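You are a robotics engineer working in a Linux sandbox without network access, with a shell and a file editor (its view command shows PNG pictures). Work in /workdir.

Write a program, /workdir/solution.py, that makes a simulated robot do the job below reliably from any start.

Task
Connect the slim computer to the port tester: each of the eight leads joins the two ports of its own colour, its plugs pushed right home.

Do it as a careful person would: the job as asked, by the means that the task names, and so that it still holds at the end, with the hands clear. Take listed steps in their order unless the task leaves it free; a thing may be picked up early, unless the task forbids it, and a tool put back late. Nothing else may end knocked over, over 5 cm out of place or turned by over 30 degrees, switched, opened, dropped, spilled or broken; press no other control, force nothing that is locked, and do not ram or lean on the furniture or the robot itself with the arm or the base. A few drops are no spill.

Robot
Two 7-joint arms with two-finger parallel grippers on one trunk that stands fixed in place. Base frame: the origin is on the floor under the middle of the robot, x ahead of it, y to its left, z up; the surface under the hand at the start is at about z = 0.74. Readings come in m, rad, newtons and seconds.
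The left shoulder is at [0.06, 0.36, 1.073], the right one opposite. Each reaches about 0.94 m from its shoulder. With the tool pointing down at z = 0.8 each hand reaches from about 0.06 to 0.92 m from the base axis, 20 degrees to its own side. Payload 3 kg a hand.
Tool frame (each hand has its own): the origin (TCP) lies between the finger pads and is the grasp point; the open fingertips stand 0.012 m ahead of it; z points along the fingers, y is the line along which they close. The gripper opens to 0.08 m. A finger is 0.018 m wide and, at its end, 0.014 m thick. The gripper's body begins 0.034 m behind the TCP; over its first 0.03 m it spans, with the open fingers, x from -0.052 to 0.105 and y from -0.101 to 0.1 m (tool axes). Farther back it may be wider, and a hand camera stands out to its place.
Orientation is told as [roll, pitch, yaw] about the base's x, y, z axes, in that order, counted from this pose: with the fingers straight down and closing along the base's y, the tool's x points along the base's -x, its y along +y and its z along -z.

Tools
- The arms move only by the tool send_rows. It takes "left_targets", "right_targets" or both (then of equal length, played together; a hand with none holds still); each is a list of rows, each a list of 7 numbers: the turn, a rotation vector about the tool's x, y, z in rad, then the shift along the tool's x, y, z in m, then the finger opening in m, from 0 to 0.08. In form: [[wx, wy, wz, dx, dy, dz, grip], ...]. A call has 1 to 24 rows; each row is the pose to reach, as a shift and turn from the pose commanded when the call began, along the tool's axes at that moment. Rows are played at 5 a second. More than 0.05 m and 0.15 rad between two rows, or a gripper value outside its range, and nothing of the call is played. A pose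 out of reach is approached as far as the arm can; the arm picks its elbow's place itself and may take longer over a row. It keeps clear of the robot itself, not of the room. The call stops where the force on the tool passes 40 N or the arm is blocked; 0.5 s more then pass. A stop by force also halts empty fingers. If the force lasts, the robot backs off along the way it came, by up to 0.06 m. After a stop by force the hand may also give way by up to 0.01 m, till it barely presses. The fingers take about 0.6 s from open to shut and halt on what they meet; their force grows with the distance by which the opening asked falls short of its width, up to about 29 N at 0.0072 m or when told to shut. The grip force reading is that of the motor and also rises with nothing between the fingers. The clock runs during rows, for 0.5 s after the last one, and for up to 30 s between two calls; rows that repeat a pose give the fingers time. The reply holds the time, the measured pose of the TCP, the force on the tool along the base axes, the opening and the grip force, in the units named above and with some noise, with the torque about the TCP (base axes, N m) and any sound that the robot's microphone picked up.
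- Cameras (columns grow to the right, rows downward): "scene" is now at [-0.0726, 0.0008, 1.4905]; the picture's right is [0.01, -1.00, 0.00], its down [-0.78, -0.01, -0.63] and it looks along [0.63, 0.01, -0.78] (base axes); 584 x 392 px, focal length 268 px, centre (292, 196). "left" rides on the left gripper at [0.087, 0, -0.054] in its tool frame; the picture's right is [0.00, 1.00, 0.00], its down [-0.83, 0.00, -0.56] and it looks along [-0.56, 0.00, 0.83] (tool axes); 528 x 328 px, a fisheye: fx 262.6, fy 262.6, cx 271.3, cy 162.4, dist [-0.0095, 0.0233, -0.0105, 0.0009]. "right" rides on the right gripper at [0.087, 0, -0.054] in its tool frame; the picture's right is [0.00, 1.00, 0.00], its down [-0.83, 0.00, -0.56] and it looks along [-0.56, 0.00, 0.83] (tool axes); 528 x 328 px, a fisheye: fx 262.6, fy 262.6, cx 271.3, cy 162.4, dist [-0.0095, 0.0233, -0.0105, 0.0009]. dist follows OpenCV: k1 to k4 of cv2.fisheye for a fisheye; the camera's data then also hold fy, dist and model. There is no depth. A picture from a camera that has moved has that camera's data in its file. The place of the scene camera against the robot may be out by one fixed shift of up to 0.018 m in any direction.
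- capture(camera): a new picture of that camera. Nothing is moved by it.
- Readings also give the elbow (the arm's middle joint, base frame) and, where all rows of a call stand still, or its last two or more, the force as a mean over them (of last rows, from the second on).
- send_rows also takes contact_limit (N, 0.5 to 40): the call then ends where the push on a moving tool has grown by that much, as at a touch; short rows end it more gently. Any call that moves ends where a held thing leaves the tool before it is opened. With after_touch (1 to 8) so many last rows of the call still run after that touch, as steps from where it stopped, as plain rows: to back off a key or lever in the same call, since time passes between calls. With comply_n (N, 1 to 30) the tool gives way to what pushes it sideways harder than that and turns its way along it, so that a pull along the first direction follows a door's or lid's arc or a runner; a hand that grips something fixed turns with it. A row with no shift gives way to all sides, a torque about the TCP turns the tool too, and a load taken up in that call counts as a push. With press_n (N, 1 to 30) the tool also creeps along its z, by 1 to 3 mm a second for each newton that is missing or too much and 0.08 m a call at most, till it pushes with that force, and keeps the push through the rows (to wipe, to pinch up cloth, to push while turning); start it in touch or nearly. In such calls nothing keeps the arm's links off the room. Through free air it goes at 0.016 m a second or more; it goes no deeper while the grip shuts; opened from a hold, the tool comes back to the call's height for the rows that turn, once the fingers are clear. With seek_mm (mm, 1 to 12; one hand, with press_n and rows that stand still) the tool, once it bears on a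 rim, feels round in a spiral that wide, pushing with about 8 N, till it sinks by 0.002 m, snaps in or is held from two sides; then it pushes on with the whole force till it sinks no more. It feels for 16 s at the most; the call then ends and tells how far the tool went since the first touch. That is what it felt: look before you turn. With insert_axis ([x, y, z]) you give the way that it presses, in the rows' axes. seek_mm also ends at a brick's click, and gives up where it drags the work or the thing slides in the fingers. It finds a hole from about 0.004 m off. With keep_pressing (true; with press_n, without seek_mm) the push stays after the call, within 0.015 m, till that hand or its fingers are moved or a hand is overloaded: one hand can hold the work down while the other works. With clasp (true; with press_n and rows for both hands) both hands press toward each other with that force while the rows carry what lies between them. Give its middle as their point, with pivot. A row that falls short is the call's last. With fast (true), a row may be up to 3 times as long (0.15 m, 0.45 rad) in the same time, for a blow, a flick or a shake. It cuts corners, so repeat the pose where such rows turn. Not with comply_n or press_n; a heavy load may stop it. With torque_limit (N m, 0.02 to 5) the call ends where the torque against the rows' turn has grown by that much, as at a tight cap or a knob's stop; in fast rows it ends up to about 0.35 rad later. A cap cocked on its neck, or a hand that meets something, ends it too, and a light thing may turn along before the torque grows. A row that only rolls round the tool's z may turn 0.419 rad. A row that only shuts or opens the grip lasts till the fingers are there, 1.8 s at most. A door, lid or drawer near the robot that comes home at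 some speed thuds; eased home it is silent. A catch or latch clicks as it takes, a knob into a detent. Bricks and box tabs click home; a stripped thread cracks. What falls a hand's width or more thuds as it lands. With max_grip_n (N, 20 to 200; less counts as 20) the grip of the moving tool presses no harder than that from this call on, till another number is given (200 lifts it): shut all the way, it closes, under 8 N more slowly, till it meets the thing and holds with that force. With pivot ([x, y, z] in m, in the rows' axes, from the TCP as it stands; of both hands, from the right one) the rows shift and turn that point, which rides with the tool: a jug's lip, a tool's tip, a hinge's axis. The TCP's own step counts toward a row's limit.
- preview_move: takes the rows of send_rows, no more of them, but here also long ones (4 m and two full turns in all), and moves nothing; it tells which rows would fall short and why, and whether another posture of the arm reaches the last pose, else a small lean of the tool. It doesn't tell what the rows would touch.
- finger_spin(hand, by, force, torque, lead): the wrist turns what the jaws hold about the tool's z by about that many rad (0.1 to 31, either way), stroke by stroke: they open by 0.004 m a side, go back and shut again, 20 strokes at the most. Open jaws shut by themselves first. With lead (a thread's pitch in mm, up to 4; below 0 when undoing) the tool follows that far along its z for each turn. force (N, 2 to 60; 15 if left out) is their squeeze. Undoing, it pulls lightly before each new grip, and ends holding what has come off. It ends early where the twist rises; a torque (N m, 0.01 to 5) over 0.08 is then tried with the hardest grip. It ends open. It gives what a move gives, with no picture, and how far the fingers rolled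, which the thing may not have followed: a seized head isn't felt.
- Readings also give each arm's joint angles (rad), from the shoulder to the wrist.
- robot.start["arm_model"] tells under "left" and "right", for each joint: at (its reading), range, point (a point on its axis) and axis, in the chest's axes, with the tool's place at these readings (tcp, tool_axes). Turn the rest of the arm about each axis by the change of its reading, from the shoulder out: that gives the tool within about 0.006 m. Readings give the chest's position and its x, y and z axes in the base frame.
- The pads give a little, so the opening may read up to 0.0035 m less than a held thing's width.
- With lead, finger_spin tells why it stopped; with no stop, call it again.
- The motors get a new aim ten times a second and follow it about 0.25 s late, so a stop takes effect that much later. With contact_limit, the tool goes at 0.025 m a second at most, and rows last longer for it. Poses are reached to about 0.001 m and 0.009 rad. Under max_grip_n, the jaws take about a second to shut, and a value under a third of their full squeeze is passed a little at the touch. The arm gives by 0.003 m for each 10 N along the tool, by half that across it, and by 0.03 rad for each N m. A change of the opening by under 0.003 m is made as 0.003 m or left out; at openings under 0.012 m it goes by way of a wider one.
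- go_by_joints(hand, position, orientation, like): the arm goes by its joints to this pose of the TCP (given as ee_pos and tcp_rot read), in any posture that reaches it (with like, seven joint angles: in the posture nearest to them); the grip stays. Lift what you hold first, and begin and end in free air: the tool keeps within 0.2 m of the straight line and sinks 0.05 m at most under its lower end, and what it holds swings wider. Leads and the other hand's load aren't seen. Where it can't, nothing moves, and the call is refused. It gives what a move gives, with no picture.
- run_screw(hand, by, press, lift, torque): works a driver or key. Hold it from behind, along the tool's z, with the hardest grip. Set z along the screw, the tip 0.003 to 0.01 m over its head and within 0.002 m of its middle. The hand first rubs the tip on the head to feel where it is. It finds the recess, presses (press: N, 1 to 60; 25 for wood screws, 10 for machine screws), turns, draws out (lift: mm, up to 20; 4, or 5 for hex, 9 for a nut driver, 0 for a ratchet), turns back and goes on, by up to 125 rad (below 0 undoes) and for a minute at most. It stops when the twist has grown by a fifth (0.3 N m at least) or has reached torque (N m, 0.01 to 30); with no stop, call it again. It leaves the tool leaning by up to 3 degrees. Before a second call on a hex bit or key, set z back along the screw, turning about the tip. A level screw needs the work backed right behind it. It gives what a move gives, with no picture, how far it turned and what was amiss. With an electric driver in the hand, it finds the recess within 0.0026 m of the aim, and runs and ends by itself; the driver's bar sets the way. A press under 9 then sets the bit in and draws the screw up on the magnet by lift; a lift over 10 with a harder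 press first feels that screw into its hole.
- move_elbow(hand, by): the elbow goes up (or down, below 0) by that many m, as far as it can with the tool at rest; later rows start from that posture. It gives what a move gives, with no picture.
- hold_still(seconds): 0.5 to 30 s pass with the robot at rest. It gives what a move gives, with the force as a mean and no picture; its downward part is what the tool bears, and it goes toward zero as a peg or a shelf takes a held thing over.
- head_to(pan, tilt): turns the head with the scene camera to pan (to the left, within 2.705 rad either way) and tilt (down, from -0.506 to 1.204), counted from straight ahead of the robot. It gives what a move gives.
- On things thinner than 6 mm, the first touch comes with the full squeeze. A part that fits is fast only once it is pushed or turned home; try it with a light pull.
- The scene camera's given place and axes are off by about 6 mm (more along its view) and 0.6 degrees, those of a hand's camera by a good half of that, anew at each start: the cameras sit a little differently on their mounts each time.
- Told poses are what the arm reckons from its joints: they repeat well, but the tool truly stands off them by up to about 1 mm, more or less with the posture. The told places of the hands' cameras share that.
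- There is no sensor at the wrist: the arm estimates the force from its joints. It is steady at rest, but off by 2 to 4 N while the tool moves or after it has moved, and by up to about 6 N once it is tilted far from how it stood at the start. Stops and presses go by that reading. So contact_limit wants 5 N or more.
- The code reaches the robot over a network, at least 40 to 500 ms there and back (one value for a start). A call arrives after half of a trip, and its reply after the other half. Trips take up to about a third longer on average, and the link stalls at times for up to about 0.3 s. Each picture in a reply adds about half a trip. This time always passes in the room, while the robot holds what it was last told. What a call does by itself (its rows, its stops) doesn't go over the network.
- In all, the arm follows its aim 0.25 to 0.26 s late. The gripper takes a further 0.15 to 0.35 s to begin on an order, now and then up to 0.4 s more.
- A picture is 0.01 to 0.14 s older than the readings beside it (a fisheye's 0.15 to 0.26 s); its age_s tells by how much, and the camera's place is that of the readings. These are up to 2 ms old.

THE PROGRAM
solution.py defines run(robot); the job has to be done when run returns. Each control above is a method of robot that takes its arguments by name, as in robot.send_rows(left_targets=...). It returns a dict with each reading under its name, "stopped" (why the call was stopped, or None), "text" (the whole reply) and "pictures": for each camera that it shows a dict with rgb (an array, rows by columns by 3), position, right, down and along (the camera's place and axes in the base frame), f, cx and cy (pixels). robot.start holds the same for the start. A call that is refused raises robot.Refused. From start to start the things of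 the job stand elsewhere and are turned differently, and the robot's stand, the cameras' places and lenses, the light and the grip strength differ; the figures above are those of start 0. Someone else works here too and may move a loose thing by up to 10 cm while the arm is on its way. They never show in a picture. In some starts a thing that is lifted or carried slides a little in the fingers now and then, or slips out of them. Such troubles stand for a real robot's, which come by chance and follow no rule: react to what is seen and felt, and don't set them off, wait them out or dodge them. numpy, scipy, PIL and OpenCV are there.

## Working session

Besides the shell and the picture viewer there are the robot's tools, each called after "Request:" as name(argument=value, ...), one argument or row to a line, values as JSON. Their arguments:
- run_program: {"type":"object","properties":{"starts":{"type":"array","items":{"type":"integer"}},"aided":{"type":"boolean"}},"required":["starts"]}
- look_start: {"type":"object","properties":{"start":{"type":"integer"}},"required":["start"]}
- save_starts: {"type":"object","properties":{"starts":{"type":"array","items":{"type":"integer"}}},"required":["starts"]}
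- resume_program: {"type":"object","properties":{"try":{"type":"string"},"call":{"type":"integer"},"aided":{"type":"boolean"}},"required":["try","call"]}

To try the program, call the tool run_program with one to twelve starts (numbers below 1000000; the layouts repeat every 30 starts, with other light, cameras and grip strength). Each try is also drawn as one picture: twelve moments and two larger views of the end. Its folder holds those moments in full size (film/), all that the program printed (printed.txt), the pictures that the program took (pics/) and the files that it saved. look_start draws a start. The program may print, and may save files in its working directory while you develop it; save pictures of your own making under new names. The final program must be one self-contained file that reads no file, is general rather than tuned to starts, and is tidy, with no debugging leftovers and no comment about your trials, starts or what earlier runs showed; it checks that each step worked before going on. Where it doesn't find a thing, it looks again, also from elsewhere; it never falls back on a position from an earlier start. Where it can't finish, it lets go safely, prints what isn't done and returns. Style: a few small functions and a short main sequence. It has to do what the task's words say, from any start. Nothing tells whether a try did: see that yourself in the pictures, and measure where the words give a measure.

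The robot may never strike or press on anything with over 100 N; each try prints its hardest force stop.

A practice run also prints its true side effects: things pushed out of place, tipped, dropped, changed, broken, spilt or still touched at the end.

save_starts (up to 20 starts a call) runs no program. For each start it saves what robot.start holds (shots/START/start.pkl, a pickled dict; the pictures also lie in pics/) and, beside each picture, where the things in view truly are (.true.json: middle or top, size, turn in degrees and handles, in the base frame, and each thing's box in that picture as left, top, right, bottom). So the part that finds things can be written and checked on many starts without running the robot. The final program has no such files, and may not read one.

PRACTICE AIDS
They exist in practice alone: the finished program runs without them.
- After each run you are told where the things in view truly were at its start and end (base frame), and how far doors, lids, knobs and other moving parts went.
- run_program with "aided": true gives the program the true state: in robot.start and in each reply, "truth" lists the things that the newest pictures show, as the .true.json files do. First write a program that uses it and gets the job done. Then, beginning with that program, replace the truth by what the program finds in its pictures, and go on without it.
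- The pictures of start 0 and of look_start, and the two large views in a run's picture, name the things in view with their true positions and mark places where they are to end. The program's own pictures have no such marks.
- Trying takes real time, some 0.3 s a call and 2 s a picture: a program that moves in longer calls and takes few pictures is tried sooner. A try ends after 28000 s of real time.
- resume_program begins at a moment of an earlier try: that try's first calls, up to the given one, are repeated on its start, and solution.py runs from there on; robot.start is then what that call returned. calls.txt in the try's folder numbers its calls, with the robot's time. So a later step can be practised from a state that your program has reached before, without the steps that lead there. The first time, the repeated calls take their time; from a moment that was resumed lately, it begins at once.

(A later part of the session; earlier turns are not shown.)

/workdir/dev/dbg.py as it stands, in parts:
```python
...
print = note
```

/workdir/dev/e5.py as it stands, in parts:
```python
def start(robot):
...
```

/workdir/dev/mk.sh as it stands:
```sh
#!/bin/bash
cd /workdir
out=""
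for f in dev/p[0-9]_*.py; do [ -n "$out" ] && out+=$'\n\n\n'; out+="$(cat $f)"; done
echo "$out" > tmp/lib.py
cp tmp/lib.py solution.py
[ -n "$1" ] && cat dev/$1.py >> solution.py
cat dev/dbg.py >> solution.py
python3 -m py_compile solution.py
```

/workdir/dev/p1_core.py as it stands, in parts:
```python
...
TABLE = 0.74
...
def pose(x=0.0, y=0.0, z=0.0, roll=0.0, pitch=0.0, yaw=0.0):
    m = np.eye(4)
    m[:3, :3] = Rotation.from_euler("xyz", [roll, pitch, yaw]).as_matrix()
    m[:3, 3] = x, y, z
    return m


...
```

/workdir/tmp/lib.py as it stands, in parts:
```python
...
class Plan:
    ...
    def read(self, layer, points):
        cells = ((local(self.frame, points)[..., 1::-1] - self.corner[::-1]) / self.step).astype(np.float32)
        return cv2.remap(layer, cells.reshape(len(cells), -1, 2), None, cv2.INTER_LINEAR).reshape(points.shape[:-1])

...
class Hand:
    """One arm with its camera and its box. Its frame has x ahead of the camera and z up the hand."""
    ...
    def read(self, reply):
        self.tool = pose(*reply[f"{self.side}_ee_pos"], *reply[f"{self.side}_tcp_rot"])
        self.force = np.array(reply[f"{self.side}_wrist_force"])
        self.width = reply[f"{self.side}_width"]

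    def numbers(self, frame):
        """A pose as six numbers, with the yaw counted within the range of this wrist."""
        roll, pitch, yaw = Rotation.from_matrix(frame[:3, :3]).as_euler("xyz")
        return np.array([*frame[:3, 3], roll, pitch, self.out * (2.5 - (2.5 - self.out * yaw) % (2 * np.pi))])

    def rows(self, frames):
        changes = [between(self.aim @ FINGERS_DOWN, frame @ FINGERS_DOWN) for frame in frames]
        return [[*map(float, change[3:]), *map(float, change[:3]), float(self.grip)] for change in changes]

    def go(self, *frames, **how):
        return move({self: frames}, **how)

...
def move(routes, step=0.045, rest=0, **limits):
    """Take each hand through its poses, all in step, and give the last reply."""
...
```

```bash
cd /workdir && cat > dev/arm.py <<'E'
import pickle,numpy as np
from scipy.spatial.transform import Rotation as R
from scipy.optimize import least_squares
S=pickle.load(open('/workdir/shots/0/start.pkl','rb'))
def fk(side,q):
    m=S['arm_model'][side]; T=np.eye(4); pts=[]
    for a,p,ax,qq in zip(m['at'],m['point'],m['axis'],q):
        pts.append(T[:3,:3]@p+T[:3,3]+(0,0,1.0731))
        r=R.from_rotvec(np.array(ax)/np.linalg.norm(ax)*(qq-a)).as_matrix(); M=np.eye(4); M[:3,:3]=r; M[:3,3]=p-r@p; T=T@M
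    E=np.eye(4); E[:3,:3]=np.array(m['tool_axes']).T; E[:3,3]=m['tcp']; E=T@E; E[2,3]+=1.0731
    E[:3,:3]=E[:3,:3]@np.diag([-1,1,-1]); return E,np.array(pts)
def ik(side,goal,q0,w=1e-3):
    lo,hi=np.array(S['arm_model'][side]['range']).T
    def f(q):
        E,_=fk(side,q); return np.r_[E[:3,3]-goal[:3,3],0.2*R.from_matrix(E[:3,:3]@goal[:3,:3].T).as_rotvec(),w*(q-q0)]
    r=least_squares(f,np.clip(q0,lo+.03,hi-.03),bounds=(lo+.02,hi-.02)); return r.x,np.linalg.norm(r.fun[:6])
def P(x,y,z,yaw=0,pitch=0):
    E=np.eye(4); E[:3,:3]=R.from_euler('xyz',[0,pitch,yaw]).as_matrix(); E[:3,3]=x,y,z; return E
if __name__=='__main__':
    np.set_printoptions(precision=2,suppress=True,linewidth=150)
    print(S['arm_model']['right']['range'])
    rng=np.random.default_rng(0); lo,hi=np.array(S['arm_model']['left']['range']).T
    sols=[]
    for i in range(150):
        q,e=ik('left',P(.29,.36,.755,1.57),rng.uniform(lo,hi),1e-5)
        if e<5e-4: sols.append(np.r_[fk('left',q)[1][3],q])
    sols=np.array(sols); sols=sols[np.argsort(sols[:,1])]
    for s in sols[::max(1,len(sols)//28)]: print(s[:3],s[3:])
E
python3 dev/arm.py
```

```text
[[-2.86234, 2.86234], [-1.72788, 1.72788], [-2.86234, 2.86234], [0.10472, 3.03687], [-2.86234, 2.86234], [-0.57596, 3.12414], [-3.64774, 2.07694]]
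[-0.03  0.05  1.13] [-1.07 -1.28  2.05  3.01  2.01  1.22  0.63]
[0.02 0.06 1.19] [-1.19 -1.07  2.03  2.99  1.95  1.01  0.54]
[0.04 0.07 1.21] [ 1.9   1.   -1.11  2.98  1.93  0.94  0.51]
[0.06 0.08 1.24] [-1.3  -0.91  2.04  2.97  1.91  0.84  0.47]
[0.1  0.11 1.28] [-1.42 -0.75  2.08  2.96  1.88  0.68  0.41]
[0.13 0.14 1.3 ] [ 1.59  0.62 -1.    2.94  1.86  0.54  0.35]
[0.14 0.16 1.32] [-1.63 -0.56  2.19  2.94  1.86  0.47  0.31]
[0.15 0.17 1.32] [ 1.44  0.52 -0.9   2.93  1.86  0.42  0.29]
[0.16 0.18 1.33] [ 1.38  0.49 -0.86  2.92  1.86  0.38  0.27]
[0.17 0.2  1.33] [ 1.26  0.44 -0.77  2.91  1.87  0.31  0.23]
[0.26 0.25 1.31] [-2.33 -0.61  2.14  2.97 -1.23 -0.54 -3.62]
[0.2  0.25 1.35] [ 0.86  0.34 -0.44  2.88  1.92  0.15  0.09]
[0.26 0.25 1.31] [ 0.81  0.61 -0.99  2.98 -1.23 -0.53 -3.63]
[0.21 0.26 1.35] [-2.41 -0.33  2.81  2.87  1.94  0.11  0.04]
[0.22 0.28 1.35] [ 0.5   0.32 -0.13  2.84  2.01  0.05 -0.07]
[0.23 0.3  1.35] [ 0.32  0.33  0.01  2.81  2.11 -0.   -0.21]
[0.24 0.32 1.34] [ 0.17  0.34  0.11  2.77  2.28 -0.05 -0.43]
[0.25 0.34 1.34] [ 0.04  0.38  0.11  2.68  2.7  -0.1  -0.99]
[0.25 0.35 1.34] [ 0.02  0.38  0.08  2.67  2.83 -0.1  -1.15]
[0.25 0.37 1.34] [-0.02  0.38 -0.09  2.67 -2.82 -0.1  -2.  ]
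[0.25 0.39 1.34] [-0.08  0.36 -0.14  2.71 -2.51 -0.08 -2.41]
[0.24 0.39 1.34] [-0.11  0.36 -0.13  2.74 -2.4  -0.07 -2.55]
[0.23 0.41 1.34] [-0.24  0.33 -0.07  2.79 -2.18 -0.03 -2.84]
[0.22 0.43 1.35] [-0.42  0.32  0.07  2.83 -2.05  0.02 -3.02]
[0.22 0.44 1.35] [-0.54  0.32  0.17  2.85 -2.    0.06 -3.1 ]
[0.17 0.52 1.34] [-1.26  0.43  0.77  2.91 -1.87  0.31 -3.37]
[0.14 0.57 1.31] [-1.52  0.57  0.96  2.94 -1.86  0.48 -3.46]
[0.12 0.59 1.3 ] [ 1.54 -0.64 -2.13  2.94 -1.86  0.55 -3.5 ]
[0.11 0.6  1.29] [ 1.49 -0.68 -2.11  2.95 -1.87  0.6  -3.52]
[0.09 0.62 1.27] [ 1.4  -0.78 -2.06  2.96 -1.88  0.71 -3.56]
[0.06 0.64 1.24] [-1.83  0.9   1.1   2.97 -1.91  0.83 -3.61]
[0.05 0.65 1.23] [ 1.28 -0.94 -2.03  2.98 -1.91  0.87 -3.63]
```

```bash
cd /workdir && python3 - <<'E'
import sys; sys.path.insert(0,'dev')
from arm import *
np.set_printoptions(precision=2,suppress=True,linewidth=150)
for q0 in ([0,0.1,0,2.1,0,0.95,0],[-.7,-.3,.9,2.3,.5,.9,-.3],[-1.42,-.75,1.8,2.5,1.2,1.0,0]):
  q=np.array(q0,float); print()
  for g in (P(.48,.36,.95,0),P(.42,.33,.85,1.57),P(.34,.33,.835,1.57),P(.31,.33,.79,1.57),P(.30,.36,.755,1.57),P(.45,.3,.86,.8),P(.58,.2,.79,0)):
    q,e=ik('left',g,q,2e-3); print(g[:3,3],q,round(e,4),fk('left',q)[1][3])
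E
cat > dev/e6.py <<'E'


def run(robot):
    hands = [Hand(robot, side) for side in ("left", "right")]
    move({h: [pose(0.5, h.out * 0.45, TABLE + 0.28)] for h in hands})
    def log(h, tag, r):
        print(tag, h.numbers(h.tool), np.array(r[h.side + "_joint angles"]), np.array(r[h.side + "_elbow"]))
    def joints(h, goal, like):
        n = h.numbers(goal)
        r = robot.go_by_joints(hand=h.side, position=list(map(float, n[:3])), orientation=list(map(float, n[3:])), like=like)
        h.read(r); h.aim = h.tool; log(h, "joints", r)
    for h in hands:
        s = h.out
        r = robot.preview_move(**{h.side + "_targets": h.rows([pose(0.31, s * 0.33, 0.79, yaw=s * 1.57), pose(0.45, s * 0.33, 0.79, yaw=s * 1.57), pose(0.45, s * 0.33, 0.79, yaw=s * 2.6)])})
        print({k: v for k, v in r.items() if k != "pictures"})
        for like in ([s * -1.5, -0.7, s * 1.6, 2.4, s * 1.0, 1.0, s * -0.6],):
            joints(h, pose(0.45, s * 0.36, 0.92), like)
            for g in (pose(.42, s * .33, .85, yaw=s * 1.57), pose(.34, s * .33, .835, yaw=s * 1.57), pose(.31, s * .33, .80, yaw=s * 1.57), pose(.30, s * .36, .77, yaw=s * 1.57), pose(.29, s * .36, .77, yaw=s * 1.57),
                      pose(.45, s * .3, .88, yaw=s * .8), pose(.55, s * .2, .83), pose(.5, s * .36, .92)):
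                log(h, "rows", h.go(g, rest=1))
        joints(h, pose(0.5, s * 0.36, 0.95), [0, 0.1, 0, 2.1, 0, 0.95, 0])
        for g in (pose(.5, s * .3, 1.05, yaw=s * 1.57), pose(.4, s * .1, 1.15, yaw=s * 1.57), pose(.33, 0, 1.2, yaw=s * 2.0), pose(.3, -s * .1, 1.2, yaw=s * 2.0), pose(.4, -s * .1, 1.35, yaw=s * 1.57), pose(.4, s * .1, 1.42, yaw=s * 1.57), pose(.5, s * .3, 1.05, yaw=s * 1.57), pose(0.5, s * 0.45, 1.02)):
            log(h, "reel", h.go(g, rest=1))
E
dev/mk.sh e6
```

```text
[0.48 0.36 0.95] [ 0.   -0.19 -0.    2.63 -0.    0.7  -0.  ] 0.0 [0.08 0.36 1.4 ]
[0.42 0.33 0.85] [-0.03 -0.04  0.12  2.85  0.02  0.34  1.64] 0.0001 [0.13 0.35 1.39]
[0.34 0.33 0.83] [-0.85 -0.32  1.25  3.02  0.94  0.38  1.05] 0.0003 [0.07 0.25 1.38]
[0.31 0.33 0.79] [-1.27 -0.49  1.88  2.97  1.56  0.47  0.66] 0.0001 [0.09 0.17 1.34]
[0.3  0.36 0.76] [-1.5  -0.71  2.09  2.93  1.84  0.62  0.39] 0.0 [0.11 0.12 1.29]
[0.45 0.3  0.86] [-1.32 -0.79  1.65  2.64  1.19  0.87  0.15] 0.0 [0.08 0.12 1.29]
[0.58 0.2  0.79] [-1.73 -1.01  2.05  2.12  1.24  0.91 -0.46] 0.0 [0.18 0.09 1.21]

[0.48 0.36 0.95] [-0.87 -0.29  0.9   2.62  0.34  0.73 -0.25] 0.0 [0.08 0.29 1.39]
[0.42 0.33 0.85] [-1.32 -0.47  1.61  2.77  0.98  0.58  0.97] 0.0001 [0.1  0.2  1.35]
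[0.34 0.33 0.83] [-0.98 -0.51  1.45  2.98  1.19  0.55  0.9 ] 0.0 [0.05 0.19 1.35]
[0.31 0.33 0.79] [-1.22 -0.58  1.86  2.97  1.6   0.56  0.66] 0.0 [0.07 0.15 1.32]
[0.3  0.36 0.76] [-1.45 -0.76  2.07  2.93  1.85  0.68  0.42] 0.0 [0.1  0.11 1.27]
[0.45 0.3  0.86] [-1.32 -0.83  1.65  2.64  1.21  0.91  0.13] 0.0 [0.08 0.11 1.28]
[0.58 0.2  0.79] [-1.72 -1.04  2.03  2.12  1.27  0.94 -0.47] 0.0 [0.18 0.08 1.2 ]

[0.48 0.36 0.95] [-1.33 -0.76  1.35  2.56  0.91  1.02 -0.66] 0.0 [0.09 0.14 1.31]
[0.42 0.33 0.85] [-1.3  -0.92  1.63  2.73  1.32  0.96  0.78] 0.0 [0.07 0.09 1.26]
[0.34 0.33 0.83] [-1.02 -0.91  1.59  2.96  1.44  0.92  0.78] 0.0 [0.   0.1  1.27]
[0.31 0.33 0.79] [-1.09 -0.91  1.83  2.98  1.7   0.88  0.69] 0.0 [0.01 0.09 1.25]
[0.3  0.36 0.76] [-1.28 -1.    2.02  2.95  1.9   0.93  0.5 ] 0.0 [0.05 0.07 1.21]
[0.45 0.3  0.86] [-1.31 -1.04  1.63  2.63  1.34  1.09  0.08] 0.0 [0.07 0.07 1.23]
[0.58 0.2  0.79] [-1.65 -1.19  1.92  2.11  1.4   1.09 -0.5 ] 0.0 [0.16 0.06 1.16]
```

Request:
run_program(
  starts=[60],
)

```text
start 60: the program ran to its end; ended at 79 s after 39 calls; force stops 0; side effects: none; picture: runs/015_start60/film.png
truly, at the start (base frame, m): black test lead middle [0.322, 0.001, 0.742]; black test plug middle [0.313, 0.305, 0.746], turned 2.0 degrees; black test plug middle [0.331, -0.302, 0.746], turned -178.0 degrees; red test lead middle [0.451, 0.037, 0.744]; red test plug middle [0.428, 0.338, 0.745], turned 5.0 degrees; red test plug middle [0.49, -0.262, 0.746], turned -165.0 degrees; blue test lead middle [0.522, 0.017, 0.742]; blue test plug middle [0.509, 0.319, 0.744], turned 3.0 degrees; blue test plug middle [0.536, -0.285, 0.744], turned -177.0 degrees; white test lead middle [0.349, 0.093, 0.742]; white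 test plug middle [0.346, 0.395, 0.744], turned 1.0 degrees; white test plug middle [0.352, -0.21, 0.744], turned -179.0 degrees; yellow test lead middle [0.463, -0.037, 0.743]; yellow test plug middle [0.453, 0.265, 0.746], turned 3.0 degrees; yellow test plug middle [0.471, -0.339, 0.746], turned -177.0 degrees; green test lead middle [0.572, 0.007, 0.742]
truly, at the end (base frame, m): black test lead middle [0.322, 0.001, 0.742]; black test plug middle [0.313, 0.305, 0.746], turned 2.0 degrees; black test plug middle [0.331, -0.302, 0.746], turned -178.0 degrees; red test lead middle [0.451, 0.037, 0.744]; red test plug middle [0.428, 0.338, 0.745], turned 5.0 degrees; red test plug middle [0.49, -0.262, 0.746], turned -165.0 degrees; blue test lead middle [0.522, 0.017, 0.742]; blue test plug middle [0.509, 0.319, 0.744], turned 3.0 degrees; blue test plug middle [0.536, -0.285, 0.744], turned -177.0 degrees; white test lead middle [0.349, 0.093, 0.742]; white test plug middle [0.346, 0.395, 0.744], turned 1.0 degrees; white test plug middle [0.352, -0.21, 0.744], turned -179.0 degrees; yellow test lead middle [0.463, -0.037, 0.743]; yellow test plug middle [0.453, 0.265, 0.746], turned 3.0 degrees; yellow test plug middle [0.471, -0.339, 0.746], turned -177.0 degrees; green test lead middle [0.572, 0.007, 0.742]
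```

```bash
cd /workdir; cut -c1-1200 runs/015_start60/log.txt
```

```text
[2 t=2 p0] {'stopped': None, 'text': 'every row is in reach', 'every row is in reach': ''}
[3 t=5 p0] joints [ 0.45    0.3598  0.92    0.002  -0.005  -0.004 ] [-1.272 -0.754  1.368  2.67   0.977  0.939 -0.695] [0.0769 0.1411 1.3152]
[4 t=8 p0] rows [ 0.4196  0.3302  0.8496  0.004  -0.002   1.576 ] [-1.299 -0.956  1.63   2.726  1.339  0.993  0.782] [0.069  0.0869 1.2509]
[5 t=10 p0] rows [ 0.3397  0.3295  0.836   0.004  -0.002   1.574 ] [-1.018 -0.948  1.587  2.957  1.45   0.958  0.787] [-0.0052  0.098   1.2559]
[6 t=11 p0] rows [ 0.3092  0.3295  0.8014  0.004  -0.002   1.574 ] [-1.03  -0.897  1.758  3.     1.639  0.88   0.726] [-0.002   0.0981  1.258 ]
[7 t=12 p0] rows [ 0.2986  0.3595  0.7705  0.004  -0.002   1.574 ] [-1.232 -0.941  1.943  2.983  1.822  0.894  0.536] [0.0421 0.0769 1.2351]
[8 t=13 p0] rows [ 0.2893  0.3597  0.7715  0.004  -0.002   1.574 ] [-1.201 -0.925  1.943  3.009  1.838  0.883  0.538] [0.0342 0.0799 1.2391]
[9 t=15 p0] rows [0.4502 0.3001 0.8806 0.007  0.003  0.803 ] [-1.274 -0.97   1.562  2.63   1.232  1.065  0.127] [0.0629 0.087  1.252 ]
[10 t=17 p0] rows [ 0.5501  0.2006  0.8298 -0.005   0.005   0.002 ] [-1.573 -0.972  1.901  2.236  1.23   0.984 -0.459] [0.139  0.084  1.2289]
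[11 t=18 p0] rows [ 0.4996  0.3606  0.9195 -0.005   0.005   0.002 ] [-1.499 -0.852  1.517  2.498  1.054  1.052 -0.731] [0.1251 0.12   1.2849]
[12 t=22 p0] joints [ 0.5001  0.3594  0.9504 -0.004  -0.004   0.004 ] [-0.058 -0.131  0.059  2.571  0.017  0.698 -0.009] [0.1008 0.3569 1.397 ]
[13 t=25 p0] reel [ 0.5001  0.3004  1.0495  0.003  -0.006   1.564 ] [-0.159 -0.295  0.283  2.436  0.091  0.993  1.627] [0.0481 0.335  1.398 ]
[14 t=27 p0] reel [ 0.3997  0.0996  1.1487  0.003  -0.004   1.564 ] [ 0.033 -0.482  0.527  2.285  0.243  1.293  2.005] [-0.024   0.321   1.3863]
[15 t=28 p0] reel [ 0.3298 -0.0003  1.1986  0.002  -0.004   1.999 ] [-0.838 -1.285  0.927  2.005  0.993  1.99   2.075] [-0.0841  0.101   1.21  ]
[16 t=30 p0]    reply: left hand out of reach, approached as far as the arm can: row 3 (row 3: joint 2, 7 at its end (1 is at the shoulder); short by 0.031 m and 0.0 rad)
[16 t=30 p0] reel [ 0.3082 -0.0698  1.1982 -0.002  -0.012   1.989 ] [-1.264 -1.723  0.634  1.817  1.47   2.517  2.07 ] [0.0089 0.038  1.0911]
[17 t=32 p0] reel [ 0.4074 -0.0716  1.3483  0.002  -0.01    1.56  ] [-1.534 -1.126  0.812  1.082  1.421  2.424  1.834] [0.1101 0.097  1.26  ]
[18 t=33 p0] reel [ 0.4097  0.1279  1.4199  0.002  -0.009   1.562 ] [-1.62  -1.031  0.642  1.248  1.073  2.52   1.295] [0.121  0.125  1.2921]
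[19 t=36 p0] reel [ 0.5103  0.3295  1.0516  0.002  -0.012   1.56  ] [-1.567 -1.415  1.164  2.299  1.168  1.754  0.764] [0.135  0.0531 1.154 ]
[20 t=39 p0] reel [ 0.5124  0.4801  1.0228  0.009   0.005  -0.007 ] [-1.799 -1.077  1.297  2.313  1.019  1.421 -1.005] [0.1981 0.1171 1.2421]
[21 t=39 p0] {'stopped': None, 'text': 'every row is in reach', 'every row is in reach': ''}
[22 t=42 p0] joints [ 0.4502 -0.3599  0.9193  0.      0.     -0.    ] [ 1.318 -0.885 -1.401  2.653 -1.075  1.049  0.754] [ 0.08   -0.6091  1.2842]
[23 t=45 p0] rows [ 0.4198 -0.3305  0.8509 -0.002   0.     -1.572 ] [ 1.412 -0.229 -1.471  2.819 -0.597  0.414  2.072] [ 0.1311 -0.4361  1.3831]
[24 t=50 p0] rows [ 0.3401 -0.3303  0.836   0.002   0.001  -1.571 ] [-0.777 -0.291  1.166  3.028  0.88   0.351  1.094] [ 0.0711 -0.264   1.3851]
[25 t=51 p0] rows [ 0.3094 -0.33    0.8008  0.002   0.     -1.571 ] [-1.311 -0.199  1.82   3.028  1.269  0.201  0.824] [ 0.1159 -0.2599  1.379 ]
[26 t=52 p0] rows [ 0.2997 -0.3601  0.771   0.002   0.     -1.571 ] [-1.682 -0.417  2.169  2.946  1.712  0.346  0.377] [ 0.1469 -0.1979  1.3431]
[27 t=53 p0] rows [ 0.29   -0.3604  0.7709  0.002   0.     -1.571 ] [-1.663 -0.407  2.168  2.965  1.751  0.339  0.353] [ 0.1431 -0.1998  1.3451]
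[28 t=55 p0] rows [ 0.45   -0.3005  0.8809 -0.004   0.002  -0.794 ] [-1.204 -0.389  1.478  2.7    0.719  0.609  0.436] [ 0.096  -0.2252  1.368 ]
[29 t=57 p0] rows [ 0.5497 -0.1998  0.8307  0.002   0.002   0.004 ] [-1.92  -0.529  2.29   2.297  0.733  0.607 -0.195] [ 0.1891 -0.1868  1.3178]
[30 t=59 p0] rows [ 0.4997 -0.36    0.9208  0.004   0.      0.002 ] [-1.257 -0.202  1.29   2.578  0.332  0.648 -0.243] [ 0.1228 -0.296   1.3868]
[31 t=62 p0] joints [ 0.5002 -0.3599  0.95    0.002  -0.004   0.002 ] [-0.068 -0.131  0.068  2.571  0.016  0.696 -0.014] [ 0.101  -0.3569  1.397 ]
[32 t=65 p0] reel [ 0.5004 -0.3     1.0496 -0.002  -0.002  -1.571 ] [-0.166 -0.295  0.29   2.436  0.098  0.993  1.628] [ 0.0481 -0.3339  1.3981]
[33 t=67 p0] reel [ 0.4007 -0.0991  1.1497 -0.002  -0.002  -1.569 ] [ 0.024 -0.482  0.534  2.281  0.246  1.293  2.007] [-0.024  -0.3202  1.386 ]
[34 t=69 p0]    reply: right hand out of reach, approached as far as the arm can: row 4 (row 4: the arm would meet the other arm; short by 0.008 m and 0.035 rad)
[34 t=69 p0] reel [ 0.3363 -0.0041  1.1955  0.     -0.009  -1.973 ] [-0.796 -1.213  0.955  2.018  0.939  1.92   2.072] [-0.087  -0.1131  1.2281]
[35 t=70 p0]    reply: right hand out of reach, approached as far as the arm can: row 1 (row 1: the arm would meet the other arm; short by 0.035 m and 0.0 rad)
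[35 t=70 p0] reel [ 0.3364 -0.0053  1.1963 -0.004  -0.002  -1.974 ] [-0.794 -1.211  0.951  2.021  0.942  1.916  2.072] [-0.088  -0.1139  1.2291]
[36 t=71 p0] reel [ 0.4365 -0.0031  1.3467 -0.002  -0.005  -1.543 ] [-1.192 -0.754  1.145  1.319  0.77   2.046  1.782] [ 0.0588 -0.154   1.327 ]
[37 t=73 p0] reel [ 0.4416 -0.2023  1.4171 -0.002  -0.003  -1.545 ] [-1.164 -0.618  0.86   1.379  0.538  2.126  1.445] [ 0.0619 -0.2068  1.3621]
[38 t=76 p0] reel [ 0.5446 -0.4004  1.0469 -0.003  -0.003  -1.545 ] [-1.431 -0.534  1.243  2.279  0.559  1.121  1.038] [ 0.118  -0.2131  1.359 ]
[39 t=79 p0] reel [ 0.5491 -0.5511  1.0173  0.002   0.005   0.026 ] [-1.466 -0.007  1.093  2.218  0.007  0.932 -0.403] [ 0.1371 -0.3882  1.3891]
```

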